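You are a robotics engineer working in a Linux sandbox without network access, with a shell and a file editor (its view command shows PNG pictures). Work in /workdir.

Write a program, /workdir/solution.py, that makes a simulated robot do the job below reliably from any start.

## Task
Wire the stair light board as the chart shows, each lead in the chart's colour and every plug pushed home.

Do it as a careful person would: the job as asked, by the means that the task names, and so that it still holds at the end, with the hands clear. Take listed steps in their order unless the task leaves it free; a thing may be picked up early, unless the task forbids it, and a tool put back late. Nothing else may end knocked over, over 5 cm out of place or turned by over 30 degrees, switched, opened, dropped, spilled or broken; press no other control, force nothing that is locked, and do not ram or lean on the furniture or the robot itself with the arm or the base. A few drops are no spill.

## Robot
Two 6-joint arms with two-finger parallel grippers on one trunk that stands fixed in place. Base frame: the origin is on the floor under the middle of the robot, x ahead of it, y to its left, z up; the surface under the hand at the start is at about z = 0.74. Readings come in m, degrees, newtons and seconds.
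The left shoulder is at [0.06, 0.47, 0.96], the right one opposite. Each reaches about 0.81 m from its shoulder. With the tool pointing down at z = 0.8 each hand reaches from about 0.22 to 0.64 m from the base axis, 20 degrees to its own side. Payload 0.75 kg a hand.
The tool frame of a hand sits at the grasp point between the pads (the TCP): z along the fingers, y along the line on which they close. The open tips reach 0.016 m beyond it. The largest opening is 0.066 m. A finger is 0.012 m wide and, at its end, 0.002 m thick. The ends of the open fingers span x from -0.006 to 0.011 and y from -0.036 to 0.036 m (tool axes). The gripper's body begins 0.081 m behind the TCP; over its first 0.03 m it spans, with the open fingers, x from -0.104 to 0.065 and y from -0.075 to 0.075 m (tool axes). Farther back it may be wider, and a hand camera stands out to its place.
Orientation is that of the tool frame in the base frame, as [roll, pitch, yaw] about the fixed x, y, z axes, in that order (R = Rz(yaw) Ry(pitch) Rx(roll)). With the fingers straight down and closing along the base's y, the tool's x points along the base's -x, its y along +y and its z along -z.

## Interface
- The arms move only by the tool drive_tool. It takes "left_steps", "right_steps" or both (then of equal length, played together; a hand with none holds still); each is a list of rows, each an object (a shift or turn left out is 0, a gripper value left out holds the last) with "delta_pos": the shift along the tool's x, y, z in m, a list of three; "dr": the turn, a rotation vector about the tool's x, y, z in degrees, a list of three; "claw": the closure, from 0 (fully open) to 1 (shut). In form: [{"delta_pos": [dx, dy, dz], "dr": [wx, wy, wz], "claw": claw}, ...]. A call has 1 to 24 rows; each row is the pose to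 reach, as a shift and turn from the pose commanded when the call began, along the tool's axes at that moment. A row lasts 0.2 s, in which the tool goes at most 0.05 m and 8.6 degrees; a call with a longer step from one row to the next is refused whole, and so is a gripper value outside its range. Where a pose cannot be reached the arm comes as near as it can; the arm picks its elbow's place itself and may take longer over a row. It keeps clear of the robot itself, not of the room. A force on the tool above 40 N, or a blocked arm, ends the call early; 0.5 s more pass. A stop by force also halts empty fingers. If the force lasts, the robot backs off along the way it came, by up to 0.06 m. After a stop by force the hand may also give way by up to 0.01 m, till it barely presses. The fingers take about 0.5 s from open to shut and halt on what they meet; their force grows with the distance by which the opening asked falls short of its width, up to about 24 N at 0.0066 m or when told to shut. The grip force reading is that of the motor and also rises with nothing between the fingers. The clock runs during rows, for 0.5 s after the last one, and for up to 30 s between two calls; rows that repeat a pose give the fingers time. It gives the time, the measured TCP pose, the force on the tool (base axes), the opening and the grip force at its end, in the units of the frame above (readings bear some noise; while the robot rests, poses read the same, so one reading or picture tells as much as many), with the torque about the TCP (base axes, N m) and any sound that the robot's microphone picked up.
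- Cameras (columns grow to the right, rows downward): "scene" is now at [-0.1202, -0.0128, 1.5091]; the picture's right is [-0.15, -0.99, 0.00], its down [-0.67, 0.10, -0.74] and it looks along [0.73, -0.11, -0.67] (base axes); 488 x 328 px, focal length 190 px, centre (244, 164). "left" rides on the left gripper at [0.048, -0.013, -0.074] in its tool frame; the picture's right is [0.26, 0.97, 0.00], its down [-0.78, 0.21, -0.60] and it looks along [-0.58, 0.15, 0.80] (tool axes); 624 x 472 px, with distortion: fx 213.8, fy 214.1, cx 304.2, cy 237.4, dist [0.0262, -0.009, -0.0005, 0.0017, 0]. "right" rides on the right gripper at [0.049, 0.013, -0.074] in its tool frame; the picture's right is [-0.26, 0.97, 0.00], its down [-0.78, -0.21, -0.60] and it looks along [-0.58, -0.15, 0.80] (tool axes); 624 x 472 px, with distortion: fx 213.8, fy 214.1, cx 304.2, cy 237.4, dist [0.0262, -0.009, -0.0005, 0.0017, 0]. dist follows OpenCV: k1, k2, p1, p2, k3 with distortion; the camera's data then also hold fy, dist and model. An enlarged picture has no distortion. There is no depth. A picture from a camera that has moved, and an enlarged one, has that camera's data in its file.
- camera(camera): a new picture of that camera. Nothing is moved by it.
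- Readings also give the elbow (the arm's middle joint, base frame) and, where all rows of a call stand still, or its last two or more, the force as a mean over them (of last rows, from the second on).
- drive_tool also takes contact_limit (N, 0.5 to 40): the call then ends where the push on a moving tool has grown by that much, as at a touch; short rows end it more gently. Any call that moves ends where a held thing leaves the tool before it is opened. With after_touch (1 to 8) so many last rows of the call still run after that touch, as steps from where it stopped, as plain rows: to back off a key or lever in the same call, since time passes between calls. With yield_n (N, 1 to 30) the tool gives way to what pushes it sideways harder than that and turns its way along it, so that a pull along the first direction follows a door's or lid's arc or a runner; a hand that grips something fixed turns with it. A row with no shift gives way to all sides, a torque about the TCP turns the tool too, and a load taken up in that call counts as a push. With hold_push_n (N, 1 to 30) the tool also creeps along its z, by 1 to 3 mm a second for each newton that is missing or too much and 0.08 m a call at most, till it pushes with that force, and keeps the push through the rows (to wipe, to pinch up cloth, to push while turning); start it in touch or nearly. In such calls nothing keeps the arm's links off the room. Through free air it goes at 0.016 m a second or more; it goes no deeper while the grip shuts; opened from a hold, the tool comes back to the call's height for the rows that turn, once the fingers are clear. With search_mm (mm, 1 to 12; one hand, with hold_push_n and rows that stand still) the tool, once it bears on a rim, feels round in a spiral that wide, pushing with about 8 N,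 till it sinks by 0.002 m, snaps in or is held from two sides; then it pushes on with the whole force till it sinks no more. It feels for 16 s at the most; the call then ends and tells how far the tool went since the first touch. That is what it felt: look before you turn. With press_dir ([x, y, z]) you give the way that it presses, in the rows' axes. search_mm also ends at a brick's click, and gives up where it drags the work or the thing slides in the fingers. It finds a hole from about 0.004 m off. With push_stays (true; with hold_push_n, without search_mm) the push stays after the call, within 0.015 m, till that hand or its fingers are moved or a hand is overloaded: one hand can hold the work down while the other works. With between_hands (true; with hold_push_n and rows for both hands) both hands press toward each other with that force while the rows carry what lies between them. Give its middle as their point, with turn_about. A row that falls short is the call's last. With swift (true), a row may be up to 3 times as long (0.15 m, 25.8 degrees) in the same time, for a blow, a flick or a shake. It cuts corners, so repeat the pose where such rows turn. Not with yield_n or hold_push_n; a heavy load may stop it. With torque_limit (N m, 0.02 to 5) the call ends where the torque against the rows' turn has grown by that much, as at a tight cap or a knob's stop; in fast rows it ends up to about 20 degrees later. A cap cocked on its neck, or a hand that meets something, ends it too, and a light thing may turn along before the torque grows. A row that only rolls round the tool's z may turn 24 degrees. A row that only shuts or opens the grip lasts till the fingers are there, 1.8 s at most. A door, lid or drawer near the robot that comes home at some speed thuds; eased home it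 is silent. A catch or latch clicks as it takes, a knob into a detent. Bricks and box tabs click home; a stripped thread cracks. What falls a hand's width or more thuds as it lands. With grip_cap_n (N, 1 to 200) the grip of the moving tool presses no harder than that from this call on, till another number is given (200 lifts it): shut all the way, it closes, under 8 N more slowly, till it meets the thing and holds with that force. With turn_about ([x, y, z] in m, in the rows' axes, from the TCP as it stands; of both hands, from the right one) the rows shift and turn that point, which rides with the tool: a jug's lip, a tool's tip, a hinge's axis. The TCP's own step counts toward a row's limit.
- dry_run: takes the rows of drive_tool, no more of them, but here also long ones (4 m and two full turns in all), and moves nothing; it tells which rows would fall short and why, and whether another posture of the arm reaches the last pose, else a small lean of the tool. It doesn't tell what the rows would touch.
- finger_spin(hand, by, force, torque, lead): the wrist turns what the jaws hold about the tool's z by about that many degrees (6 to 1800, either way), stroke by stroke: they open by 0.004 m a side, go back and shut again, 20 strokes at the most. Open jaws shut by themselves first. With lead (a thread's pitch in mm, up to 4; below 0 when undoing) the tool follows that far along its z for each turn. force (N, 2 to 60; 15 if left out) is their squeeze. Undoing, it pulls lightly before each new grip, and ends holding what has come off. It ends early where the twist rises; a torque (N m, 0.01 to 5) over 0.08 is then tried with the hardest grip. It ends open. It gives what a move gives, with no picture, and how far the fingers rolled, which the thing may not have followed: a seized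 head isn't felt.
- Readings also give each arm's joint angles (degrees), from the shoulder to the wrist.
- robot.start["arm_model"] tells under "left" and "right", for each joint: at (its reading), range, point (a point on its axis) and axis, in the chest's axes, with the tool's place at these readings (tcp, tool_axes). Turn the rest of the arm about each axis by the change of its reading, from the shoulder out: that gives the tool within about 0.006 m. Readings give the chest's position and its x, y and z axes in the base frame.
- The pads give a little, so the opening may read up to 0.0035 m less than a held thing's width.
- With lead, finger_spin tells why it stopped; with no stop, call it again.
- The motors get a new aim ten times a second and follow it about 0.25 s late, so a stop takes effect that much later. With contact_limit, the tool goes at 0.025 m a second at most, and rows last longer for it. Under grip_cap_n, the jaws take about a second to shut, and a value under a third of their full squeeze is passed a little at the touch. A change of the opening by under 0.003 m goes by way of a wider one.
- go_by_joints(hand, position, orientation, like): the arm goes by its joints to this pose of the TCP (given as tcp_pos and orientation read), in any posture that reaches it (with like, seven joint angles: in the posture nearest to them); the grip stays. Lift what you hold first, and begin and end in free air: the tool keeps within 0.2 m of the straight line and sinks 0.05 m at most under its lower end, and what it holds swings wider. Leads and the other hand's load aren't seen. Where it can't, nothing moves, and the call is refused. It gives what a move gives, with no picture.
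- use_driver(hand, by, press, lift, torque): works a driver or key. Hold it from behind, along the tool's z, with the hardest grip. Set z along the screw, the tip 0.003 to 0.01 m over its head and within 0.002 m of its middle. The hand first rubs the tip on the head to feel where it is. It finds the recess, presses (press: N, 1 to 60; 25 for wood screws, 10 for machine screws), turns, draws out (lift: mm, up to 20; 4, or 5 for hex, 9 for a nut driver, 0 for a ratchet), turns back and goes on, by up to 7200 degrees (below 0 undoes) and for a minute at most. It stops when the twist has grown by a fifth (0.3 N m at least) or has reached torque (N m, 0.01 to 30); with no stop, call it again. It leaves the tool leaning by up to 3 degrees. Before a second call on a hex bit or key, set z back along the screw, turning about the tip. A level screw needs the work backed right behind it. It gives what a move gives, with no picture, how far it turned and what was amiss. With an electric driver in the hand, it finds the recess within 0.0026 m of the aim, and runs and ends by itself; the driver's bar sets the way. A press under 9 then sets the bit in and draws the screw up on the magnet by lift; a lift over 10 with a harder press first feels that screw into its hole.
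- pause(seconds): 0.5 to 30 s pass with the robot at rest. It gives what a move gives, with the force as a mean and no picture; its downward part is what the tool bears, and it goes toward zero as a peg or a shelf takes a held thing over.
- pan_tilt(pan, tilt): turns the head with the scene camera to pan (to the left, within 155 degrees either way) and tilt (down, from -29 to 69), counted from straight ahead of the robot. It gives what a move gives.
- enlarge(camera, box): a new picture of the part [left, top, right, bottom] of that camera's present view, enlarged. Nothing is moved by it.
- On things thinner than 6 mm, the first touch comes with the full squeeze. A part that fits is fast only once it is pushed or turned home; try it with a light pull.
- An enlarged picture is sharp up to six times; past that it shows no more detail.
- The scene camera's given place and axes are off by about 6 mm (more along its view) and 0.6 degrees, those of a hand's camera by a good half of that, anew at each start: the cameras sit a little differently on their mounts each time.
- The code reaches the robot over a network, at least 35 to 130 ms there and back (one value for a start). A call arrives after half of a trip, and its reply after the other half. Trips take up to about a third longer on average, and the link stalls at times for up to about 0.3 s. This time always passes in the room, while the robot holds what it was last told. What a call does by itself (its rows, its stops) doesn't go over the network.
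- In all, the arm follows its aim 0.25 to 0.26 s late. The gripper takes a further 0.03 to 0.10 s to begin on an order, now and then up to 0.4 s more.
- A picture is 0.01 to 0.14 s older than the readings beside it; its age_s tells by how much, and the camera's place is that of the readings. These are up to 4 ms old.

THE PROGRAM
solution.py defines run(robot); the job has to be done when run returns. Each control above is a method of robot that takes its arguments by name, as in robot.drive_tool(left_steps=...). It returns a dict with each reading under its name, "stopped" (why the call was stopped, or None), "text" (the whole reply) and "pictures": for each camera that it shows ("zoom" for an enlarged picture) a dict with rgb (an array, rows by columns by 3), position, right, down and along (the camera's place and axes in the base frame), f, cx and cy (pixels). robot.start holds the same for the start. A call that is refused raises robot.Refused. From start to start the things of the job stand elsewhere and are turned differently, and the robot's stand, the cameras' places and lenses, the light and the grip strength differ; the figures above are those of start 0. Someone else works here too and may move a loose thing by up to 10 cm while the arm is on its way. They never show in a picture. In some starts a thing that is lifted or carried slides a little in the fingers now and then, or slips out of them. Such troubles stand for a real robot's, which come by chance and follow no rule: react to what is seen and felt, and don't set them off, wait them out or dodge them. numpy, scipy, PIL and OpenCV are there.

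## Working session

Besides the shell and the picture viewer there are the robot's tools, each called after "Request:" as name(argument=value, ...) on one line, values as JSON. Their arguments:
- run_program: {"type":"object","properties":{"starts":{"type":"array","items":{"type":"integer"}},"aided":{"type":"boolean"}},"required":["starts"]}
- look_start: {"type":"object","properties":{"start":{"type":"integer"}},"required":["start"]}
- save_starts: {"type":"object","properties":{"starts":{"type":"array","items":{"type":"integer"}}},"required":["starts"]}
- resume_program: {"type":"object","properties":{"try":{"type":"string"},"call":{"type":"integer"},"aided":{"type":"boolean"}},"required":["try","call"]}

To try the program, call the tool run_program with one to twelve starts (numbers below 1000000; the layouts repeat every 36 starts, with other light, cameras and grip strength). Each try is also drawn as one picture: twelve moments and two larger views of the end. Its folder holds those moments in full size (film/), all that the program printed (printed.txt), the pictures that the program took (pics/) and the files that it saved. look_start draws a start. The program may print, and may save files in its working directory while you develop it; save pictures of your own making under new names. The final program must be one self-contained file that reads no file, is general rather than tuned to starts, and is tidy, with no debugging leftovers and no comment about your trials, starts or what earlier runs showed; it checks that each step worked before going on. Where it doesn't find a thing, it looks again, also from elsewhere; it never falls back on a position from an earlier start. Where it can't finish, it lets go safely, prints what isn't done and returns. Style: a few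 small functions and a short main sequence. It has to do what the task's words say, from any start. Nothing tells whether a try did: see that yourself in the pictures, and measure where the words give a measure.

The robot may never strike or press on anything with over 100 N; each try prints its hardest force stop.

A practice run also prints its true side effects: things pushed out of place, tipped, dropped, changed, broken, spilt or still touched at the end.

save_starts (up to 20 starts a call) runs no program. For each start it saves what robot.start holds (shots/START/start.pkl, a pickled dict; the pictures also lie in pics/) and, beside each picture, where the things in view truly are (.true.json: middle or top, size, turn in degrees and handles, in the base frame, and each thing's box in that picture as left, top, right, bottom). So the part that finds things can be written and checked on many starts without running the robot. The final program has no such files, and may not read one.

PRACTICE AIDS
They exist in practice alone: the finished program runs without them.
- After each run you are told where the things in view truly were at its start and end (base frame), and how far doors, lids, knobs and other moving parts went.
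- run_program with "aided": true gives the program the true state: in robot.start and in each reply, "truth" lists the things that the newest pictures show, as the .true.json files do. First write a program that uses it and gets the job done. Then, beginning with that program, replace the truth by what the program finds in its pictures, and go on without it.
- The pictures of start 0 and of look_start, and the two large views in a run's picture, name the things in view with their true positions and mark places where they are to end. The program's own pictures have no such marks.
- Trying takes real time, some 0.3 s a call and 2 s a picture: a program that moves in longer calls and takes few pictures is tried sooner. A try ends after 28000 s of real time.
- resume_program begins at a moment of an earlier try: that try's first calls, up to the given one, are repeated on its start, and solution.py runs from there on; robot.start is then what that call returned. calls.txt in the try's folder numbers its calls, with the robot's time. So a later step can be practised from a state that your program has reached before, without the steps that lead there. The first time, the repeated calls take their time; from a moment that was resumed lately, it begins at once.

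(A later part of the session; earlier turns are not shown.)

```bash
cd /workdir; cat src/c_arm.py
```

```text
# ---------------------------------------------------------------- the arms

class Rig:
    """The robot with its latest readings."""

    def __init__(self, robot):
        self.robot, self.readings = robot, dict(robot.start)
        self.lenses = dict(robot.start['pictures'])
        self.arms = {hand: Arm(self, hand) for hand in HANDS}
        self.scene_mount = np.eye(4)
        self.snapped = False

    def call(self, name, **arguments):
        try:
            reply = getattr(self.robot, name)(**arguments)
        except self.robot.Refused as refusal:
            raise Trouble(f'{name} was refused: {refusal}') from None
        self.readings.update(reply)
        self.snapped |= 'snap' in str(reply.get('heard'))
        return reply

    def enlarge(self, camera, pose, points, margin):
        """An enlarged picture round some points, for a camera that is about at this pose."""
        lens = self.lenses[camera]
        size = np.array(lens['rgb'].shape[1::-1])
        local = apply(inv(pose), np.atleast_2d(points))
        depth = np.maximum(local[:, 2:], 0.03)
        pixels = lens['f'] * local[:, :2] / depth + [lens['cx'], lens['cy']]
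        low, high = (pixels - lens['f'] * margin / depth).min(0), (pixels + lens['f'] * margin / depth).max(0)
        low, high = np.clip(low, 0, size), np.clip(high, 0, size)
        half = size / 2 * np.clip(((high - low) / size).max(), 1 / 6, 1)
        middle = np.clip((low + high) / 2, half, size - half)
        box = np.round(np.r_[middle - half, middle + half]).astype(int).tolist()
        return self.call('enlarge', camera=camera, box=box)['pictures']['zoom']

    def overview(self, points, margin):
        picture = self.enlarge('scene', camera_pose(self.lenses['scene']) @ self.scene_mount, points, margin)
        return View(picture, camera_pose(picture) @ self.scene_mount)


class Arm:
    """One arm. Poses are true ones: the readings put right by the joint offsets and the camera's seat."""

    # How far a joint gives for each newton metre.
    GIVE = np.radians([0.2, 0.27, 0.21, 0.1, 0.1, 0.1])

    def __init__(self, rig, hand):
        self.rig, self.hand = rig, hand
        self.offsets, self.mount = np.zeros(6), np.eye(4)
        self.camera = inv(self.read_pose()) @ camera_pose(rig.lenses[hand])
        self.command = self.read_joints()
        self.held = None

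    def reading(self, name):
        return self.rig.readings[f'{self.hand}_{name}']

    def read_pose(self):
        return frame(self.reading('tcp_pos'),
                     Rotation.from_euler('xyz', self.reading('orientation'), degrees=True).as_matrix())

    def read_joints(self):
        return np.radians(np.delete(self.reading('joint angles'), 2))

    def joints(self):
        return self.read_joints() + self.offsets

    def lag(self, q, rising):
        """How far the joints stay above their command, from weight and friction, as their angles rise or fall."""
        reach = norm((forward(self.hand, q)[:3, 3] - shoulder(self.hand))[:2])
        return np.radians(np.where(rising, [-0.12, 0.45, -0.08, 0, 0, 0], [0.12, 0.1 + 3.1 * reach, 0.48, 0, 0, 0]))

    def correction(self, q, offsets):
        return forward(self.hand, q + offsets) @ inv(forward(self.hand, q))

    def pose(self):
        return self.correction(self.read_joints(), self.offsets) @ self.read_pose()

    def look(self, points, margin):
        picture = self.rig.enlarge(self.hand, self.pose() @ self.camera @ self.mount, points, margin)
        return View(picture, self.correction(self.read_joints(), self.offsets) @ camera_pose(picture) @ self.mount)

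    def pose_in(self, view):
        return view.pose @ inv(self.camera @ self.mount)

    def swing(self, q):
        """Go through free air by the joints, the way being left to the robot."""
        self.command = q - self.offsets
        aim = forward(self.hand, self.command)
        self.rig.call('go_by_joints', hand=self.hand, position=aim[:3, 3].tolist(),
                      orientation=Rotation.from_matrix(aim[:3, :3]).as_euler('xyz', degrees=True).tolist(),
                      like=np.insert(np.degrees(self.command), 2, 0).tolist())

    def drive(self, commands, pace):
        """Pass through these joint commands, by at most `pace` metres a row."""
        rows = [self.command]
        for command in commands:
            change = command - rows[-1]
            poses = [forward(self.hand, rows[-1] + part * change) for part in np.linspace(0, 1, 9)]
            steps = [inv(a) @ b for a, b in zip(poses, poses[1:])]
            count = 8 * max(max(norm(s[:3, 3]) / pace, norm(turn_of(s[:3, :3])) / 0.13) for s in steps)
            rows += list(np.linspace(rows[-1], command, int(count) + 2)[1:])
        for first in range(1, len(rows), 24):
            start = inv(forward(self.hand, self.command))
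            steps = [start @ forward(self.hand, row) for row in rows[first:first + 24]]
            reply = self.rig.call('drive_tool', **{f'{self.hand}_steps': [
                {'delta_pos': s[:3, 3].tolist(), 'dr': np.degrees(turn_of(s[:3, :3])).tolist()} for s in steps]})
            self.command = rows[first + len(steps) - 1]
            if reply['stopped'] or 'out of reach' in reply['text']:
                self.command = self.read_joints()
                raise Trouble(reply['stopped'] or f'the {self.hand} hand fell short of its aim')

    def travel(self, path, pace=0.035):
        """Pass through these joint angles, the joints' lag allowed for."""
        changes = np.diff([self.joints(), *path], axis=0)
        self.drive([q - self.offsets - self.lag(q, change > 0) for q, change in zip(path, changes)], pace)

    def steer(self, axes, point, place, touching=False):
        """One correcting step for a point of the tool; in touch, the arm is left to rise by itself."""
        change = joint_step(self.hand, self.joints(), self.pose(), axes, point, place)
        slack = self.read_joints() - self.command - self.lag(self.joints(), change > 0)
        taken_up = np.array([1, change[1] > 0 or not touching, 1, 0, 0, 0]) * (np.abs(change) > 0.0008)
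        self.drive([self.command + change + slack * taken_up * (slack * change > 0)], 0.012)

    def bear(self, axes, point, place, force):
        """Step toward a place and bear straight down with this force there, or pull straight up."""
        q = self.joints()
        change = joint_step(self.hand, q, self.pose(), axes, point, place)
        heights = np.array([apply(forward(self.hand, q + 1e-5 * step), point)[2] for step in np.eye(6)])
        levers = (heights - apply(forward(self.hand, q), point)[2]) / 1e-5
        self.drive([self.read_joints() + change - self.lag(q, change > 0) - force * levers * self.GIVE], 0.025)

    def settle(self, axes, point, place, across, upward):
        """Steer till the point is within these distances of its place."""
        for _ in range(4):
            if norm((apply(self.pose(), point) - place) / [across, across, upward]) > 1:
                self.steer(axes, point, place)

    def relax(self):
        """Take back a push."""
        q = self.read_joints()
        self.drive([q - (self.lag(q, True) + self.lag(q, False)) / 2], 0.02)

    def grip(self, width, force=200):
        self.rig.call('drive_tool', **{f'{self.hand}_steps': [{'claw': 1 - width / 0.066}]}, grip_cap_n=force)


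def hand_pose(position, azimuth, lean):
    """The hand leaning so that its fingers point toward the azimuth, the camera on the underside.

    With a lean below zero they point the other way and the camera is on top.
    """
    return frame(position, about(2, azimuth) @ about(1, np.pi - lean))


def shoulder(hand):
    return apply(MIRROR[hand], SHOULDER)


def bearing(hand, point):
    return azimuth_of(point - shoulder(hand))


# Out of the way and out of the overview, with the hand's camera on the board.
PARKED = inverse('right', hand_pose([0.28, -0.56, 1.05], 1.25, 1.05) @ nudge([0, 0, 0, 0, 0, -0.35]))


# ---------------------------------------------------------------- calibration

def flat_on_table(plane, view, z):
    """The level pose at this height that looks, in the picture, like the given one."""
    origin, along = view.on_level(view.project(apply(plane, np.array([[0, 0, 0], [0.1, 0, 0]]))), z)
    return frame(origin, about(2, azimuth_of(along - origin)))


def find_board(rig):
    for tilt in (50, 42, 58):
        rig.call('pan_tilt', pan=0, tilt=tilt)
        rig.lenses['scene'] = rig.call('camera', camera='scene')['pictures']['scene']
        middle = frame([0.45, 0, BOARD_Z], about(2, -np.pi / 2))
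        view = rig.overview(middle[:3, 3], 0.24)
        sight = sight_sockets(view, middle, dark_discs, 0.3, range(-40, 41, 3))
        if sight and len(sight[1]) >= 9:
            return flat_on_table(sight[0], view, BOARD_Z)
    raise Trouble('the board was not found')


def survey_poses(arm, board):
    """Poses of many kinds from which the hand's camera sees the board's sockets."""
    middle = board[:3, 3]
    side = 1 if arm.hand == 'left' else -1
    for swing, lean, roll in ((0, 15, 0), (35, 35, 0), (-35, 30, -60), (0, 30, -150), (0, 10, -90),
                              (0, 10, 80), (10, 35, 140), (0, -10, 0)):
        pose = hand_pose([0, 0, 0], bearing(arm.hand, middle) + side * np.radians(swing), np.radians(lean))
        pose = pose @ nudge([0, 0, 0, 0, 0, side * np.radians(roll)])
        sight = pose[:3, :3] @ unit(np.array([-0.2, 0, 1]))
        eye = middle + sight * 0.19 / sight[2]
        for back in np.arange(0, 0.2, 0.02):
            pose[:3, 3] = eye - pose[:3, :3] @ arm.camera[:3, 3] - back * level(bearing(arm.hand, middle))
            q = inverse(arm.hand, pose)
            if leeway(q) > 3 and abs(q[4]) > 0.3 and pose[0, 3] < middle[0] + 0.06:
                yield q
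                break


def calibrate(rig, board):
    """Fit the joint offsets, the cameras' seats and the board's place to pictures of the sockets."""
    shots = []
    for arm in rig.arms.values():
        for q in (*survey_poses(arm, board), PARKED):
            arm.swing(q)
            view = arm.look(apply(board, SOCKET_POINTS), 0.03)
            sight = sight_sockets(view, board, dark_discs, 0.06)
            if sight:
                shots.append((arm, arm.read_joints(), view, *sight[1:]))
    view = rig.overview(apply(board, SOCKET_POINTS), 0.03)
    sight = sight_sockets(view, board, dark_discs, 0.03)
    if not sight or any(sum(shot[0] is arm for shot in shots) < 4 for arm in rig.arms.values()):
        raise Trouble('too few pictures showed the sockets')
    shots.append((None, None, view, *sight[1:]))
    per_arm = [0.035] * 6 + [0.004] * 3 + [0.006] * 3
    spread = np.array([0.03, 0.03, 0.001, 0.05] + [0.007] * 3 + [0.012] * 3 + per_arm * 2)

    def unpack(x):
        x = x * spread
        return (board @ nudge([*x[:3], 0, 0, x[3]]), nudge(x[4:10]),
                {hand: (part[:6], nudge(part[6:])) for hand, part in zip(HANDS, (x[10:22], x[22:]))})

    def misfit(x):
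        place, scene_mount, parts = unpack(x)
        rows = [0.5 * x]
        for arm, q, view, points, pixels in shots:
            pose = (arm.correction(q, parts[arm.hand][0]) @ view.pose @ parts[arm.hand][1] if arm
                    else view.pose @ scene_mount)
            rows.append((view.project(apply(place, points), pose) - pixels).ravel() * (1 if arm else 3))
        return np.concatenate(rows)

    fit = least_squares(misfit, np.zeros(len(spread)), loss='soft_l1')
    board, rig.scene_mount, parts = unpack(fit.x)
    for hand, arm in rig.arms.items():
        arm.offsets, arm.mount = parts[hand]
    note('calibrated', len(shots), np.std(fit.fun[len(spread):]), board[:3, 3], np.degrees(np.arctan2(board[1, 0], board[0, 0])), {h: (np.degrees(a.offsets).round(2), (1000 * a.mount[:3, 3]).round(1)) for h, a in rig.arms.items()})
    return board
```

```bash
cd /workdir; cat src/d_scene.py
```

```text
# ---------------------------------------------------------------- the chart

COLOURS = ('red', 'yellow', 'blue')
CHART_CORNERS = np.array([[-0.203, -0.137, 0], [0.203, -0.137, 0], [0.203, 0.157, 0], [-0.203, 0.157, 0]])


class Wire(NamedTuple):
    colour: str
    ends: tuple


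def trace_wires(view, chart):
    """The coloured lines of the chart, each with the sockets that it joins."""
    step = 0.0007
    flat, places = view.flatten(chart, BOARD_HALF, step)
    hues = np.argmax([colour_strength(flat, c) / np.sqrt(2 if c == 'blue' else 1.5) for c in COLOURS], axis=0)
    columns, rows = np.round((SOCKET_POINTS - places[0, 0])[:, :2] / step).astype(int).T
    wires = []
    for number, colour in enumerate(COLOURS):
        drawn = cv2.morphologyEx(vivid(flat) * (hues == number), cv2.MORPH_CLOSE, disc(0.006 / step))
        lines = cv2.connectedComponents(drawn)[1][rows, columns]
        wires += [Wire(colour, tuple(name for name, line in zip(SOCKETS, lines) if line == label))
                  for label in set(lines) - {0}]
    return wires


def read_chart(rig, board):
    """The wires to be laid, from the middle of the board outward, and the corners of the chart's sheet."""
    for behind, margin in itertools.product((0.3, 0.36, 0.24), (0.26, 0.36)):
        middle = np.array([board[0, 3] + behind, board[1, 3], 0.88])
        view = rig.overview(middle, margin)
        for yaw in np.radians([-90, -80, -100, -70, -110]):
            sight = sight_sockets(view, frame(middle, about(2, yaw) @ about(0, 1.12)), coloured_dots, 0.22)
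            wires = trace_wires(view, sight[0]) if sight else []
            if len(wires) == len(SOCKETS) // 2 and all(len(wire.ends) == 2 for wire in wires):
                eye = view.pose[:3, 3]
                rays = apply(sight[0], CHART_CORNERS) - eye
                wires.sort(key=lambda wire: sum(SOCKETS[end] for end in wire.ends) ** [2, 1, 1] @ [1, -0.1, 0])
                return wires, eye + rays * (TABLE_Z - eye[2]) / rays[:2, 2].mean()
    raise Trouble('the chart could not be read')


# ---------------------------------------------------------------- the table

# What stands on the board: middle, half size and height, with room to spare over the rockers.
SWITCHES = [((x, 0.071), (0.026, 0.023), 0.006) for x in (-0.13, 0.13)]
ROCKERS = [((x, 0.071), (0.009, 0.015), 0.018) for x in (-0.13, 0.13)]
FUSE, LAMP = ((-0.142, -0.09), (0.023, 0.011), 0.012), ((0.146, -0.088), (0.019, 0.019), 0.018)
STAND_EDGE, STAND_Z = 0.19, 0.835
CELL, MAP_CORNER, MAP_CELLS = 0.002, np.array([-0.1, -0.9]), np.array([600, 900])


def box_corners(middle, half, height):
    return np.array(list(itertools.product(*[(m - h, m + h) for m, h in zip(middle, half)], (0, height))))


def cells(points):
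    return np.clip(np.round((points[..., :2] - MAP_CORNER) / CELL).astype(np.int32), 0, MAP_CELLS - 1)


def height_map(solids):
    """The heights over the table of solids, each given by its points, a margin and its top."""
    heights = np.full(MAP_CELLS, TABLE_Z, np.float32)
    for points, margin, top in sorted(solids, key=lambda solid: solid[2]):
        hull = cv2.convexHull(np.ascontiguousarray(cells(np.array(points))[:, ::-1]))
        cv2.fillConvexPoly(heights, hull, float(top))
        cv2.polylines(heights, [hull], True, float(top), max(1, round(2 * margin / CELL)))
    return heights


def height_at(heights, points):
    return heights[tuple(np.moveaxis(cells(points), -1, 0))]


def cable_map(points):
    """The heights of cables, given by points on them, with their loops filled in."""
    heights = np.full(MAP_CELLS, TABLE_Z, np.float32)
    np.maximum.at(heights, tuple(cells(points).T), points[:, 2])
    return cv2.morphologyEx(cv2.dilate(heights, disc(0.01 / CELL)), cv2.MORPH_CLOSE, disc(0.04 / CELL))


class Obstacles(NamedTuple):
    """Height maps: of what the hand must not touch, of what it had better keep away from, and of the cables."""
    hard: np.ndarray
    soft: np.ndarray
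    cables: np.ndarray


class Scene:
    """What is known of the table: the board, the chart, the plugs in their sockets and the loose ones."""

    def __init__(self, board, wires, chart):
        self.board, self.face, self.wires, self.chart = board, None, wires, chart
        self.standing, self.home, self.loose = {}, set(), []
        self.cables = cable_map(np.zeros((0, 3)))
        self.strangers, self.trying, self.setbacks = {}, (None, None), []

    def without(self, plugs):
        """The scene as it will be when these loose plugs are gone."""
        scene = copy.copy(self)
        scene.loose = [(colour, plug) for colour, plug in self.loose if not any(plug is gone for gone in plugs)]
        return scene

    def socket(self, name):
        return apply(self.board, SOCKETS[name])

    def seated(self, name):
        return Plug(self.socket(name) + BODY / 2 * UP, -UP)

    def anchor(self, wire):
        """The end of a wire that is already plugged in, if there is one."""
        return next((end for end in wire.ends if end in self.home), None)

    def lying(self, colour):
        return [plug for its_colour, plug in self.loose if its_colour == colour]

    def floor(self, point):
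        """The height of what a plug would lie on at this point."""
        local = apply(inv(self.board), point)[:2]
        return max((self.board[2, 3] + height for middle, half, height in (((0, 0), BOARD_HALF, 0), *SWITCHES)
                    if np.all(np.abs(local - middle) < half)), default=TABLE_Z)

    def obstacles(self, taken, also=()):
        """What is in the way of a hand that takes this plug; the sockets named besides count as filled."""
        face = self.board[2, 3]
        hard = [(apply(self.board, box_corners((0, 0), BOARD_HALF, 0)), 0.001, face),
                (box_corners((STAND_EDGE - 0.2, 0), (0.2, 1), 0), 0.005, STAND_Z)]
        hard += [(apply(self.board, box_corners(*part)), 0.001, face + part[2])
                 for part in (*SWITCHES, *ROCKERS, FUSE, LAMP)]
        hard += [(edge, 0.025, edge[0][2] + 0.06) for edge in np.linspace(self.chart[:2], self.chart[:1:-1], 8)]
        filled = {name for name in (*self.standing, *also) if norm(self.seated(name).middle - taken.middle) > 0.011}
        hard += [([self.socket(name)] * 2, RADIUS + 0.002, face + 0.045) for name in filled]
        soft = [(points, margin + 0.01, top + 0.008 * (top > face)) for points, margin, top in hard]
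        soft += [([self.socket(name)] * 2, 0.018, face + 0.085) for name in filled]
        for wire in self.wires:
            ends = [self.socket(end) for end in wire.ends if end in filled]
            if len(ends) == 1 and not stands(taken):
                soft += [([ends[0], ends[0] + part * (taken.middle - ends[0])], 0.008, face + height)
                         for part, height in ((0.35, 0.085), (0.5, 0.06), (0.65, 0.035))]
        others = [plug for _, plug in self.loose if norm(plug.middle - taken.middle) > 0.011]
        lying = [([plug.middle - 0.018 * plug.way, plug.middle + 0.012 * plug.way], RADIUS, plug.middle[2] + RADIUS)
                 for plug in others]
        return Obstacles(height_map(hard + lying), height_map(soft + lying), self.cables)

    def lookalikes(self):
        """Coloured things that are no loose plugs, each by the points round it."""
        return ([self.chart] + [apply(self.board, box_corners(*part)) for part in (FUSE, LAMP)]
                + [self.socket(name) + box_corners((0, 0), (0.007, 0.007), 0.034) for name in self.standing])


def loose_plugs(view, scene, colour):
    """The plugs of a colour that lie in this picture: the thick parts of what has that colour."""
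    mask = colour_mask(cv2.resize(view.rgb, None, fx=2, fy=2, interpolation=cv2.INTER_LINEAR), colour)
    for points in scene.lookalikes():
        if apply(inv(view.pose), points)[:, 2].min() > 0.02:
            cv2.fillConvexPoly(mask, cv2.convexHull(np.round(2 * view.project(points)).astype(np.int32)), 0)
    mask = cv2.morphologyEx(mask, cv2.MORPH_CLOSE, disc(3))
    pixels = np.argwhere(mask)[:, ::-1]
    sizes = apply(inv(view.pose), view.on_level(pixels / 2 - 0.25, (TABLE_Z + BOARD_Z) / 2))[:, 2] / view.f / 2
    thick = np.zeros_like(mask)
    thick[mask > 0] = cv2.distanceTransform(mask, cv2.DIST_L2, 5)[mask > 0] * sizes > 0.0042
    count, labels = cv2.connectedComponents(thick)
    plugs = []
    for label in range(1, count):
        pixels = np.argwhere(labels == label)[:, ::-1] / 2 - 0.25
        floor = scene.floor(view.on_level(pixels.mean(axis=0), scene.board[2, 3] + RADIUS))
        points = view.on_level(pixels, floor + RADIUS)
        middle = points.mean(axis=0)
        way = np.linalg.eigh((points - middle).T @ (points - middle))[1][:, 2]
        ends = view.project(middle + np.array([-1, 1])[:, None, None] * np.linspace(0.019, 0.03, 12)[:, None] * way)
        if 0.012 < np.ptp(points @ way) < 0.04 and view.shows(ends).all():
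            behind, before = view.sample(2 * ends + 0.5, mask).mean(axis=1)
            plugs.append(Plug(middle, way if behind >= before else -way))
    return plugs


def add_loose(view, scene):
    for colour in COLOURS:
        scene.loose += [(colour, plug) for plug in loose_plugs(view, scene, colour)
                        if all(norm(known.middle - plug.middle) > 0.011 for known in scene.lying(colour))]


def shows_plug(view, scene, socket, colour):
    body = view.project(scene.socket(socket) + np.outer(np.linspace(0.006, 0.028, 12), UP))
    return colour_mask(view.sample(body[None]), colour).mean() > 0.5


def face_picture(view, board, margin=0.0, step=0.001):
    """The board's face, or what lies at its place, as if seen from straight above."""
    return cv2.GaussianBlur(view.flatten(board, BOARD_HALF + margin, step)[0].max(axis=2), (0, 0), 0.0015 / step)


def follow_board(view, scene):
    """The board's pose, from where the picture shows its face."""
    board = scene.board
    for margin, yaws in ((0.12, range(-24, 25, 3)), (0.008, np.arange(-2, 2.1, 0.25))):
        matches = []
        for yaw in np.radians(yaws):
            turned = board @ nudge([0, 0, 0, 0, 0, yaw])
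            scores = cv2.matchTemplate(face_picture(view, turned, margin), scene.face, cv2.TM_CCOEFF_NORMED)
            _, score, _, (column, row) = cv2.minMaxLoc(scores)
            matches.append((score, turned @ nudge([column / 1000 - margin, row / 1000 - margin, 0, 0, 0, 0])))
        score, board = max(matches, key=lambda match: match[0])
    moved = norm(apply(board, SOCKET_POINTS) - apply(scene.board, SOCKET_POINTS), axis=1).max()
    note('board', round(score, 2), mm(moved), 'MOVED' * bool(score > 0.4 and moved > 0.003))
    return board if score > 0.4 and moved > 0.003 else scene.board


def find_cables(rig, scene):
    """Map the cables that arch over the board: they are where all three cameras see a colour."""
    x, y, z = np.mgrid[-0.25:0.25:0.003, -0.19:0.19:0.003, 0.024:0.14:0.003]
    points = apply(scene.board, np.stack([x, y, z], -1).reshape(-1, 3))
    corners = apply(scene.board, box_corners((0, 0), (0.25, 0.19), 0.14))
    for view in (rig.overview(corners, 0), *(arm.look(corners, 0) for arm in rig.arms.values())):
        coloured = sum(colour_mask(view.rgb, colour) for colour in COLOURS)
        coloured = cv2.dilate(coloured, disc(0.008 / view.pixel_size(scene.board[:3, 3])))
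        points = points[view.shows(view.project(points))]
        columns, rows = np.round(view.project(points)).astype(int).T
        points = points[coloured[rows, columns] > 0]
    scene.cables = cable_map(points)
    return points


def survey(rig, scene):
    """Look the table over: has the board moved, do the plugs still stand, and where do loose ones lie?"""
    views = [rig.overview(box_corners((0.5, y), (0.27, 0.27), 0) + TABLE_Z * UP, 0.01)
             for y in scene.board[1, 3] + np.array([0, 0.44, -0.44])]
    if scene.face is None:
        scene.face = face_picture(views[0], scene.board)
    scene.board = follow_board(views[0], scene)
    scene.standing = {socket: colour for socket, colour in scene.standing.items()
                      if shows_plug(views[0], scene, socket, colour)}
    scene.home &= set(scene.standing)
    scene.loose = []
    for view in views:
        add_loose(view, scene)
```

```bash
cd /workdir; cat src/e_plan.py
```

```text
# ---------------------------------------------------------------- planning

PAD, GAP = np.array([0.0025, 0, 0.0105]), 0.02
TETHER, LANDINGS = 0.22, (0.095, 0.12, 0.145)
HOPELESS = 25
ANY_ANGLE = range(50, 141, 10)


def block(x, y, z, step=0.01):
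    """Points on the faces of a box."""
    ticks = [np.linspace(low, high, 2 + int((high - low) / step)) for low, high in (x, y, z)]
    points = np.stack(np.meshgrid(*ticks), -1).reshape(-1, 3)
    return points[np.any((points == points.min(axis=0)) | (points == points.max(axis=0)), axis=1)]


# The right hand with some room round it: fingers, rail, the two cameras and the body.
FINGERS = np.array([[x, side * y, 0.016 - t] for t in np.linspace(0, 0.09, 16) for side in (-1, 1)
                    for x in np.linspace(-0.006 - 0.14 * t, 0.011 + 0.12 * t, 4)
                    for y in (GAP / 2, GAP / 2 + 0.002 + 0.41 * t)])
HAND_POINTS = np.concatenate([
    FINGERS, block((-0.039, 0.039), (-0.079, 0.079), (-0.11, -0.077)),
    block((0.035, 0.07), (-0.007, 0.033), (-0.1, -0.068)), block((-0.116, -0.03), (-0.029, 0.029), (-0.135, -0.09)),
    block((-0.045, 0.045), (-0.045, 0.045), (-0.245, -0.11), 0.02)])


class Grasp(NamedTuple):
    """How a hand takes a plug: the way that the fingers cross it and their angle to its pin."""
    cost: float
    hand: str
    across: np.ndarray
    angle: float
    q: np.ndarray


class Plan(NamedTuple):
    """A plug, how it is picked up, how it is held in its socket, and where the lead's other plug is laid."""
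    cost: float
    plug: Plug = None
    pick: Grasp = None
    socket: str = None
    seat: Grasp = None
    trail: np.ndarray = None


def best(plans):
    return min(plans, key=lambda plan: plan.cost, default=Plan(np.inf))


def crowding(hand, pose, obstacles):
    """The cost of the hand's being at this pose among the things on the table."""
    points = apply(pose @ MIRROR[hand], HAND_POINTS) + 0.0015 * UP
    hard, soft, cables = (np.maximum(height_at(heights, points) - points[:, 2], 0) for heights in obstacles)
    return HOPELESS * (hard.max() > 0) + 200 * hard.max() + norm(soft) / 0.05 + min(norm(cables) / 0.015, 12)


def grasp_pose(scene, plug, across, angle):
    """The tool's pose on a plug, a little behind its middle, and how far the floor keeps the pads off its axis."""
    across = unit(across - (across @ plug.way) * plug.way)
    z = np.cos(angle) * plug.way + np.sin(angle) * across
    x = np.sin(angle) * plug.way - np.cos(angle) * across
    axes = np.array([x, np.cross(z, x), z]).T
    pose = frame(plug.middle - 0.005 * plug.way - axes @ PAD, axes)
    floor = min(scene.floor(plug.middle), plug.middle[2] - RADIUS)
    lift = max(0, floor + 0.0005 - apply(pose, FINGERS)[:, 2].min()) / max(0.5, -across[2])
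    return shifted(pose, -lift * across), lift


def grasps(scene, hand, plug, obstacles, choices):
    """Those of the choices, each a cost, a way across and an angle, that the hand can take."""
    found, sunk = [], max(0, scene.floor(plug.middle) + RADIUS - plug.middle[2]) * UP
    for cost, across, angle in choices:
        pose, lift = grasp_pose(scene, plug, across, angle)
        q = inverse(hand, pose)
        if leeway(q) > 4 and lift < 0.0055:
            cost += crowding(hand, shifted(pose, sunk), obstacles) + (lift / 0.005) ** 2
            cost += (8 / leeway(q)) ** 2 + np.exp(-(q[4] / 0.15) ** 2)
            cost += sum(2 * np.exp(-norm(q - failed) ** 2 / 0.1) for by, failed in scene.setbacks if by == hand)
            found += [Grasp(cost, hand, across, angle, q)] * bool(cost < HOPELESS)
    return found


def upright_grasps(scene, hand, plug, obstacles):
    """The grasps with which a hand can push on a standing plug; best along the arm, where it is stiff."""
    return grasps(scene, hand, plug, obstacles, [
        ((swing / 35) ** 2 + ((angle - 40) / 25) ** 2,
         level(bearing(hand, plug.middle) + np.radians(swing)), np.radians(angle))
        for swing in range(-75, 76, 15) for angle in range(30, 56, 5)])


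def picks(scene, hand, plug, obstacles, angles=range(60, 111, 10)):
    """The grasps with which a hand can take a plug that lies, or one that stands in a socket."""
    if stands(plug):
        return upright_grasps(scene, hand, plug, obstacles)
    down = unit(plug.way[2] * plug.way - UP)
    return grasps(scene, hand, plug, obstacles, [
        ((roll / 16) ** 2, turn(np.radians(roll) * plug.way) @ down, np.radians(angle))
        for roll in (0, -8, 8, -16, 16) for angle in angles])


def heading(grasp):
    """The azimuth in which the cable leaves the hand, counted on through the turns of the wrist."""
    q = grasp.q
    rough = MIRROR[grasp.hand][1, 1] * (q[0] - q[5] - q[3] * np.cos(q[4]))
    return rough + wrapped(azimuth_of(forward(grasp.hand, q)[:3, 1]) - np.pi / 2 - rough)


def pair_up(scene, plug, picks, socket, seats, anchor=None):
    """The pick and the seat that go best together: with little to tip, and no cable wound round the hand."""
    if not picks or not seats:
        return Plan(np.inf)
    tipping = np.abs(np.subtract.outer([g.angle for g in picks], [g.angle for g in seats]))
    costs = np.add.outer([g.cost for g in picks], [g.cost for g in seats])
    costs += (tipping / np.radians(30)) ** 2 + HOPELESS * (tipping > np.radians(51))
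    if anchor:
        before, after = (azimuth_of(scene.socket(anchor) - end) for end in (plug.middle, scene.socket(socket)))
        first, last = (np.array([heading(g) for g in group]) for group in (picks, seats))
        wound = np.subtract.outer(wrapped(before - first) + first + wrapped(after - before), last)
        costs += np.minimum((wound / 2.2) ** 4, 8)
    i, j = np.unravel_index(costs.argmin(), costs.shape)
    return Plan(costs[i, j], plug, picks[i], socket, seats[j])


def openings(scene, sockets, also=()):
    """For each hand and each of the sockets, the grasps with which it could push a plug in there."""
    return [(hand, socket, upright_grasps(scene, hand, scene.seated(socket), scene.obstacles(scene.seated(socket), also)))
            for hand in HANDS for socket in sockets]


def plan_into(scene, plug, openings, obstacles, anchor=None):
    """How a plug best goes through one of the openings."""
    options = {hand: picks(scene, hand, plug, obstacles) for hand in {hand for hand, _, seats in openings if seats}}
    return best(pair_up(scene, plug, options[hand], socket, seats, anchor) for hand, socket, seats in openings if seats)


def lying_at(scene, point, way):
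    return Plug(np.r_[point[:2], scene.floor(point) + RADIUS], way)


def roughness(plug, obstacles):
    """The cost of what stands or falls away round a place where a plug is to lie."""
    axes = np.array([plug.way, np.cross(UP, plug.way), UP])
    around = plug.middle + block((-0.03, 0.03), (-0.02, 0.02), (0, 0), 0.005) @ axes
    heights = np.maximum(height_at(obstacles.hard, around), height_at(obstacles.cables, around))
    steps = np.abs(heights - (plug.middle[2] - RADIUS))
    return np.mean(np.minimum(steps / 0.001, 15)) + HOPELESS * (plug.middle[0] < STAND_EDGE + 0.07)


def entanglement(scene, plug):
    """The cost of laying a plug down on or near the leads that lie on the table."""
    leads = [other.middle - back * other.way for _, other in scene.loose for back in (0, 0.04, 0.08, 0.12)]
    return max((6 * np.exp(-(norm(point - plug.middle) / 0.045) ** 2) for point in leads), default=0)


def trails(scene, socket, other):
    """The cost of each way in which a lead may trail from its first socket, wherever about there its plug lands."""
    onward, ways = openings(scene, [other], [socket]), [level(np.radians(angle)) for angle in range(0, 360, 20)]
    others = np.maximum(scene.obstacles(scene.seated(socket)).soft, scene.cables)
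    costs = np.zeros((len(ways), len(LANDINGS)))
    for (i, way), (j, distance) in itertools.product(enumerate(ways), enumerate(LANDINGS)):
        plug = lying_at(scene, scene.socket(socket) + distance * way, way)
        obstacles = scene.obstacles(plug, [socket])
        crossed = height_at(others, scene.socket(socket) + np.outer(np.linspace(0.02, distance + 0.05, 40), way))
        costs[i, j] = (roughness(plug, obstacles) + entanglement(scene, plug)
                       + 200 * np.mean(np.maximum(crossed - BOARD_Z - 0.015, 0)))
        if costs[i, j] < HOPELESS:
            costs[i, j] += plan_into(scene, plug, onward, obstacles, socket).cost
    costs = np.minimum(costs, HOPELESS) @ [0.25, 0.45, 0.3]
    return list(zip((costs + (np.roll(costs, 1) + np.roll(costs, -1)) / 2) / 4, ways))


def plan_first(scene, wire, plugs):
    """How a lead with these plugs best goes into one of the wire's sockets, its other plug being laid down handy."""
    after = scene.without(plugs)
    options = {socket: trails(after, socket, other) for socket, other in itertools.permutations(wire.ends)}
    side = sum(SOCKETS[end][0] for end in wire.ends)

    def trail_for(socket, seat):
        return min(((cost + (angle_between(way, seat.across) / 2) ** 6, way) for cost, way in options[socket]),
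                   key=lambda option: option[0])

    choices = [(hand, socket, [seat._replace(cost=seat.cost + trail_for(socket, seat)[0]
                                             + 3 * (MIRROR[hand][1, 1] * side < -0.01)) for seat in seats])
               for hand, socket, seats in openings(after, wire.ends)]
    plan = best(plan_into(scene, plug, choices, scene.obstacles(plug)) for plug in plugs)
    return plan._replace(trail=trail_for(plan.socket, plan.seat)[1]) if plan.seat else plan


def leads_of(plugs):
    """The plugs in groups: those that lie side by side belong to one lead."""
    groups = {tuple(norm(other.middle - plug.middle) < 0.06 for other in plugs) for plug in plugs}
    return [list(itertools.compress(plugs, group)) for group in groups]


def plan_any(scene, plugs):
    """The easiest way to get hold of one of these plugs."""
    return best(Plan(grasp.cost, plug, grasp) for plug in plugs for hand in HANDS
                for grasp in picks(scene, hand, plug, scene.obstacles(plug), ANY_ANGLE))


def plan_rest(scene, arm, wire):
    """Where the held plug is best laid down, its cable toward its other end, to be taken up again for the wire."""
    anchor = scene.anchor(wire)
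    centre = scene.socket(anchor) if anchor else apply(arm.pose(), PAD)
    onward = openings(scene, [end for end in wire.ends if end != anchor])
    held = angle_between(arm.held.way, UP)
    angles = [angle for angle in ANY_ANGLE if -6 < angle - np.degrees(held) < 45]
    plans = []
    for distance, way in itertools.product(LANDINGS, map(level, np.radians(range(0, 360, 20)))):
        plug = lying_at(scene, centre + distance * way, way)
        obstacles = scene.obstacles(plug)
        options = picks(scene, arm.hand, plug, obstacles, angles)
        if options:
            cost = roughness(plug, obstacles) + min(plan_into(scene, plug, onward, obstacles, anchor).cost, HOPELESS)
            plans += [Plan(cost + grasp.cost + 4 * (grasp.angle - held) ** 2 + norm(grasp.q - arm.joints()), plug, grasp)
                      for grasp in options]
    return best(plans)
```

```bash
cd /workdir; cat src/f_work.py
```

```text
# ---------------------------------------------------------------- picking up and carrying

def raised(hand, q, z):
    """The joint angles with the hand lifted straight up to this height, if it is lower."""
    pose = forward(hand, q)
    pad = apply(pose, PAD)
    return joints_near(hand, q, pose[:3, :3], PAD, np.r_[pad[:2], max(pad[2], z)])


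def joints_for(hand, q, pose):
    return joints_near(hand, q, pose[:3, :3], PAD, apply(pose, PAD))


def backed_off(pose, distance):
    return shifted(pose, -distance * pose[:3, 2])


def go_to(arm, goal, obstacles):
    """Bring the hand to these joint angles, over whatever is in the way."""
    def cost(path):
        poses = [forward(arm.hand, q) for q in np.linspace([arm.joints(), *path[:-1]], path, 10).reshape(-1, 6)]
        return sum(crowding(arm.hand, pose, obstacles) + 0.3 * pose[2, 3] for pose in poses)

    arm.travel(min(([raised(arm.hand, arm.joints(), z), raised(arm.hand, goal, z), goal]
                    for z in (TABLE_Z, 0.88, 0.96, 1.04, 1.12)), key=cost), 0.045)


def park(arm):
    if norm(arm.joints() - PARKED) > 0.2:
        arm.travel([raised(arm.hand, arm.joints(), 1.0), PARKED], 0.048)


def search(rig, scene, centres):
    """Look for loose plugs from above these places, with the hands' cameras."""
    obstacles = scene.obstacles(Plug(np.zeros(3), UP))
    for arm, centre in itertools.product(rig.arms.values(), centres):
        toward = bearing(arm.hand, centre)
        pose = hand_pose(np.r_[centre[:2], 1.02] - 0.06 * level(toward), toward, 0.3)
        q = joints_for(arm.hand, np.clip(inverse(arm.hand, pose), JOINT_LOW + 0.1, JOINT_HIGH - 0.1), pose)
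        reached = forward(arm.hand, q)
        if norm(reached[:3, 3] - pose[:3, 3]) < 0.02 and crowding(arm.hand, reached, obstacles) < 1:
            go_to(arm, inverse(arm.hand, backed_off(reached, 0.01)), obstacles)
            add_loose(arm.look(centre, 0.2), scene)
            park(arm)


def hover(arm, scene, plug, grasp):
    pose = backed_off(grasp_pose(scene, plug, grasp.across, grasp.angle)[0], 0.03)
    go_to(arm, joints_for(arm.hand, grasp.q, pose), scene.obstacles(plug))


def locate(arm, scene, colour, plug):
    """A plug on the table or in a socket, as the hand's camera shows it."""
    view = arm.look(plug.middle, 0.036)

    def prior(fit):
        gaps = [(fit.middle[2] - plug.middle[2]) / 0.001, (fit.way[2] - plug.way[2]) / 0.06]
        if stands(plug):
            gaps = [gaps[0] / 3, *(fit.middle - plug.middle)[:2] / 0.0005, *fit.way[:2] / 0.04]
        return 2 * np.arcsinh(gaps)

    fit, share = fit_plug(view, colour, plug, prior)
    if share < 0.85 and not stands(plug):
        guesses = [plug] + [seen for seen in loose_plugs(view, scene, colour) if norm(seen.middle - plug.middle) < 0.025]
        guesses = [Plug(guess.middle, unit(sign * guess.way - dip * UP))
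                   for guess in guesses for sign in (1, -1) for dip in (0, 0.5)]
        fit, share = max((fit_plug(view, colour, guess, prior) for guess in guesses), key=lambda result: result[1])
    note('locate', mm(fit.middle - plug.middle), fit.way.round(2), round(share, 2), truth_gap(arm.rig, fit))
    if share < 0.55:
        raise Trouble(f'the {colour} plug is not where it was seen')
    return fit


def check_hold(arm):
    if not 0.008 < arm.reading('width') < 0.0135:
        raise Trouble(f'the {arm.hand} hand does not hold the plug')


def close_on(arm, plug, pose):
    """Close in on a plug from a hover and grip it."""
    arm.settle(pose[:3, :3], PAD, apply(backed_off(pose, 0.014), PAD), 0.002, 0.004)
    missed = arm.settle(pose[:3, :3], PAD, apply(pose, PAD), 0.0015, 0.0012)
    note('at grasp', mm(apply(inv(pose), apply(arm.pose(), PAD)) - PAD))
    if missed > 0.0035:
        raise Trouble('the fingers did not get round the plug')
    arm.grip(0)
    held = plug.moved(inv(arm.pose()))
    arm.held = Plug(held.middle * [1, 0, 1], unit(held.way * [1, 0, 1]))
    note('gripped', arm.reading('width'), told(arm.held))
    check_hold(arm)


def pick_up(arm, scene, colour, plan, anchor=None):
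    """Look at the plan's plug from near by, choose the grasp anew and take the plug."""
    plug, pick = plan.plug, plan.pick
    arm.grip(GAP)
    for _ in range(3):
        scene.trying = (arm.hand, pick.q)
        hover(arm, scene, plug, pick)
        plug, before = locate(arm, scene, colour, plug), pick
        scene.loose = [(c, plug if c == colour and norm(p.middle - plug.middle) < 0.025 else p) for c, p in scene.loose]
        options = [grasp._replace(cost=grasp.cost + 0.5 * (norm(grasp.q - before.q) > 0.1))
                   for grasp in picks(scene, arm.hand, plug, scene.obstacles(plug), ANY_ANGLE)]
        pick = (pair_up(scene, plug, options, plan.socket, [plan.seat], anchor) if plan.seat
                else best(Plan(grasp.cost, plug, grasp) for grasp in options)).pick
        if not pick:
            raise Trouble(f'the fingers cannot get at the {colour} plug')
        if norm(pick.q - before.q) < 0.25:
            return close_on(arm, plug, grasp_pose(scene, plug, pick.across, pick.angle)[0])
    raise Trouble(f'the {colour} plug looks different from each side')


def carry(arm, goal, places, turned, pace):
    """Take the pads through some places, the hand having made these parts of its turn to the goal's axes."""
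    here, path = arm.joints(), []
    for place, part in zip(places, turned):
        q = here + part * (goal - here)
        path.append(joints_near(arm.hand, q, forward(arm.hand, q)[:3, :3], PAD, place))
    arm.travel(path, pace)


def over_socket(arm, scene, plan):
    """Where the pads are when the pin is a little over the socket."""
    return scene.socket(plan.socket) + 0.022 * UP + forward(arm.hand, plan.seat.q)[:3, :3] @ (PAD - arm.held.tip)


def lay_out(arm, scene, plan):
    """Lift the lead clear, let its hanging plug touch down and lay it out on the way to the socket."""
    start, end = apply(arm.pose(), PAD), over_socket(arm, scene, plan)
    spot = scene.socket(plan.socket) + 0.18 * plan.trail - 0.055 * plan.seat.across
    lifted, high = (np.r_[place[:2], 1.07] for place in (start, spot))
    carry(arm, plan.seat.q, [(start + lifted) / 2, lifted, (lifted + high) / 2, high], [0, 0, 0.5, 1], 0.035)
    check_hold(arm)
    note('hang', hang(arm, scene, plan))
    angles = np.radians(range(0, 91, 15))[:, None]
    arc = end + (1 - np.sin(angles)) * (spot - end) * [1, 1, 0] + 0.125 * np.cos(angles) * UP
    carry(arm, plan.seat.q, arc, np.ones(len(arc)), 0.025)


def carry_low(arm, scene, goal, end):
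    """Carry a plug to a place over the things on the board, yet low enough for its cable."""
    start, z = apply(arm.pose(), PAD), scene.board[2, 3] + 0.08
    places = np.linspace(np.r_[start[:2], z - 0.015], np.r_[end[:2], z], 5)
    carry(arm, goal, [*places, end], [0, 0.15, 0.4, 0.7, 1, 1], 0.025)


def let_go(arm):
    arm.relax()
    arm.grip(GAP)
    arm.held = None
    arm.travel([joints_for(arm.hand, arm.joints(), backed_off(arm.pose(), 0.05))], 0.025)


def put_down(arm, scene, wire):
    """Lower the held plug onto a free place where it can be picked up well."""
    plan = plan_rest(scene, arm, wire)
    note('PUT DOWN', told_plan(scene, plan))
    if plan.pick:
        pose = grasp_pose(scene, plan.plug, plan.pick.across, plan.pick.angle)[0]
        lowest = min(apply(pose, arm.held.tip)[2] - 0.002, apply(pose, arm.held.middle)[2] - RADIUS)
        place = apply(pose, PAD) + max(0.001, scene.floor(plan.plug.middle) + 0.001 - lowest) * UP
        carry_low(arm, scene, plan.pick.q, place + 0.01 * UP)
        arm.settle(pose[:3, :3], PAD, place, 0.01, 0.002)


# ---------------------------------------------------------------- plugging in

def pivot_of(held):
    """The point of a held plug's axis that lies between the pads."""
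    return held.middle + ((PAD - held.middle) @ held.way) * held.way


def swivelled(held, way, slide=0.0):
    pivot = pivot_of(held)
    return Plug(pivot + ((held.middle - pivot) @ held.way + slide) * way, way)


def see_held(arm, colour, hole, *guesses):
    """Measure how the plug sits between the fingers: as was thought, as one of the guesses, or slipped."""
    check_hold(arm)
    plug = arm.held.moved(arm.pose())
    view = arm.look([plug.middle - 0.025 * plug.way, plug.tip, hole], 0.012)
    tool = arm.pose_in(view)

    def fit_from(guess, handicap=0.0):
        def prior(fit):
            held = fit.moved(inv(tool))
            return [held.middle[1] / 0.001, held.way[1] / 0.02, np.cross(guess.way, held.way)[1] / 0.04,
                    np.cross(guess.way, held.middle - guess.middle)[1] / 0.0006]

        fit, share = fit_plug(view, colour, guess.moved(tool), prior, tool)
        return share - handicap, fit.moved(inv(tool))

    fits = [fit_from(swivelled(guess, guess.way, slide), 5 * abs(slide))
            for guess in (arm.held, *guesses) for slide in (0, 0.004, -0.004)]
    if max(share for share, _ in fits) < 0.68:
        fits += [fit_from(swivelled(arm.held, about(1, swivel) @ arm.held.way, slide), 0.08)
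                 for slide in (0, 0.007, -0.007) for swivel in (0, 0.2, -0.2, 0.45, -0.45)]
    share, held = max(fits, key=lambda result: result[0])
    note('held', told(held), [round(float(f[0]), 2) for f in fits], truth_gap(arm.rig, held.moved(tool)))
    if share < 0.4:
        raise Trouble(f'the {colour} plug was not made out between the fingers')
    arm.held = held
    return view


def line_up(arm, colour, hole, axes):
    """Look at the pin and the socket together; gives the socket's place as the camera has it."""
    arm.settle(axes, arm.held.tip, hole + 0.011 * UP, 0.005, 0.005)
    seen, share = fit_socket(see_held(arm, colour, hole), hole)
    note('socket', mm(seen - hole), round(share, 2), 'tip', mm(apply(arm.pose(), arm.held.tip) - seen))
    if share < 0.45:
        raise Trouble('the socket is not where it was seen')
    pivot = pivot_of(arm.held)
    if (not 0.025 < norm(arm.held.tip - pivot) < 0.042 or norm(pivot - PAD) > 0.008
            or angle_between(axes @ arm.held.way, -UP) > 1):
        raise Trouble(f'the {colour} plug has slipped in the fingers')
    return seen


def depth_in(arm, hole):
    return hole[2] - apply(arm.pose(), arm.held.tip)[2]


def set_in(arm, hole, axes):
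    """Lower the pin onto the socket's rim and slide it on the way it slants, so that it drops into the mouth."""
    ahead = unit((axes @ arm.held.way - 0.15 * axes[:, 2]) * [1, 1, 0])
    arm.settle(axes, arm.held.tip, hole - 0.0012 * ahead + 0.003 * UP, 0.0011, 0.003)
    note('over', mm(apply(arm.pose(), arm.held.tip) - hole), ahead.round(1))
    for along in (-0.0012, 0, 0.0015):
        if depth_in(arm, hole) < 0.0025:
            arm.steer(axes, arm.held.tip, hole + along * ahead - 0.003 * UP, touching=True)
            note('set in', mm(apply(arm.pose(), arm.held.tip) - hole), truth_gap(arm.rig, arm.held.moved(arm.pose())))


def stand_up(arm, hole, axes):
    """With the pin in the socket's mouth, let the plug pivot upright in a light grip."""
    pivot, pointing = pivot_of(arm.held), axes @ arm.held.way
    length, outward = norm(arm.held.tip - pivot), -unit(pointing * [1, 1, 0])
    slant = angle_between(pointing, -UP)
    arm.grip(0, force=7)
    for slant in np.linspace(slant, 0.04, 2 + int(slant / 0.13))[1:]:
        place = hole + (length - 0.0035) * (np.cos(slant) * UP + np.sin(slant) * outward)
        place[2] = min(place[2], apply(arm.pose(), pivot)[2] + 0.001)
        arm.steer(axes, pivot, place, touching=True)
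    if (apply(arm.pose(), pivot) - place) @ outward > 0.002:
        arm.steer(axes, pivot, place, touching=True)
    arm.grip(0)
    note('vaulted', mm((apply(arm.pose(), pivot) - hole) @ outward))


def push_home(arm, hole):
    """Push the held plug straight down, harder and harder, till it snaps in; tells whether it did."""
    pivot, axes = pivot_of(arm.held), arm.pose()[:3, :3]
    axes = turn(0.6 * np.cross(axes @ arm.held.way, -UP)) @ axes
    arm.rig.snapped = False
    for force in (1, 4, 8, 11, 14, 17, 20, 23):
        place = apply(arm.pose(), pivot)
        aside = (hole - place) * [1, 1, 0]
        place += aside * max(0, 1 - 0.0005 / max(norm(aside), 1e-6))
        arm.bear(axes, pivot, place - 0.0035 * UP, force)
        note('push', force, mm(apply(arm.pose(), pivot) - hole), mm(depth_in(arm, hole)), arm.reading('force'), truth_gap(arm.rig, arm.held.moved(arm.pose())))
        if arm.rig.snapped:
            arm.bear(axes, pivot, apply(arm.pose(), pivot) - 0.001 * UP, max(force, 10))
        if arm.rig.snapped or (force > 1 and depth_in(arm, hole) < 0.003):
            break
    return arm.rig.snapped


def draw_out(arm, forces=(0, 4, 10, 14)):
    """Draw the held plug straight up out of the socket, pulling with these forces in turn."""
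    pose = arm.pose()
    for force in forces:
        with suppress(Trouble):
            arm.bear(pose[:3, :3], PAD, np.r_[apply(pose, PAD)[:2], apply(arm.pose(), PAD)[2] + 0.006], -force)
        note('pull', force, mm(arm.pose()[:3, 3] - pose[:3, 3]), arm.reading('force'))
        if arm.pose()[2, 3] > pose[2, 3] + 0.012:
            return
    raise Trouble('the plug does not come out')


def finish(arm, scene, colour, socket, hole):
    """Push a plug whose pin is in the socket home; tells whether it is far enough in to be left there."""
    scene.standing[socket] = colour
    snapped = push_home(arm, hole)
    if not snapped or depth_in(arm, hole) < PIN - 0.003:
        see_held(arm, colour, hole)
    note('pushed', snapped, mm(depth_in(arm, hole)))
    if depth_in(arm, hole) > PIN - (0.003 if snapped else 0.001):
        scene.home.add(socket)
    elif depth_in(arm, hole) < 0.007:
        del scene.standing[socket]
    return socket in scene.standing


def plug_in(arm, scene, colour, plan):
    hole, axes = scene.socket(plan.socket), forward(arm.hand, plan.seat.q)[:3, :3]
    scene.trying = (arm.hand, plan.seat.q)
    for _ in range(4):
        hole = line_up(arm, colour, hole, axes)
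        set_in(arm, hole, axes)
        if angle_between(axes @ arm.held.way, -UP) > 0.14:
            stand_up(arm, hole, axes)
            way = unit((apply(inv(arm.pose()), hole - 0.004 * UP) - pivot_of(arm.held)) * [1, 0, 1])
            slanting, arm.held = arm.held, swivelled(arm.held, way, -0.002)
            see_held(arm, colour, hole, slanting)
        plug = arm.held.moved(arm.pose())
        note('stood', mm(plug.tip - hole), np.degrees(angle_between(plug.way, -UP)).round())
        if angle_between(plug.way, -UP) < 0.25 and norm((plug.tip - hole)[:2]) < 0.004:
            if finish(arm, scene, colour, plan.socket, hole):
                return let_go(arm)
        draw_out(arm)
    raise Trouble(f'the {colour} plug did not go into {plan.socket}')
```

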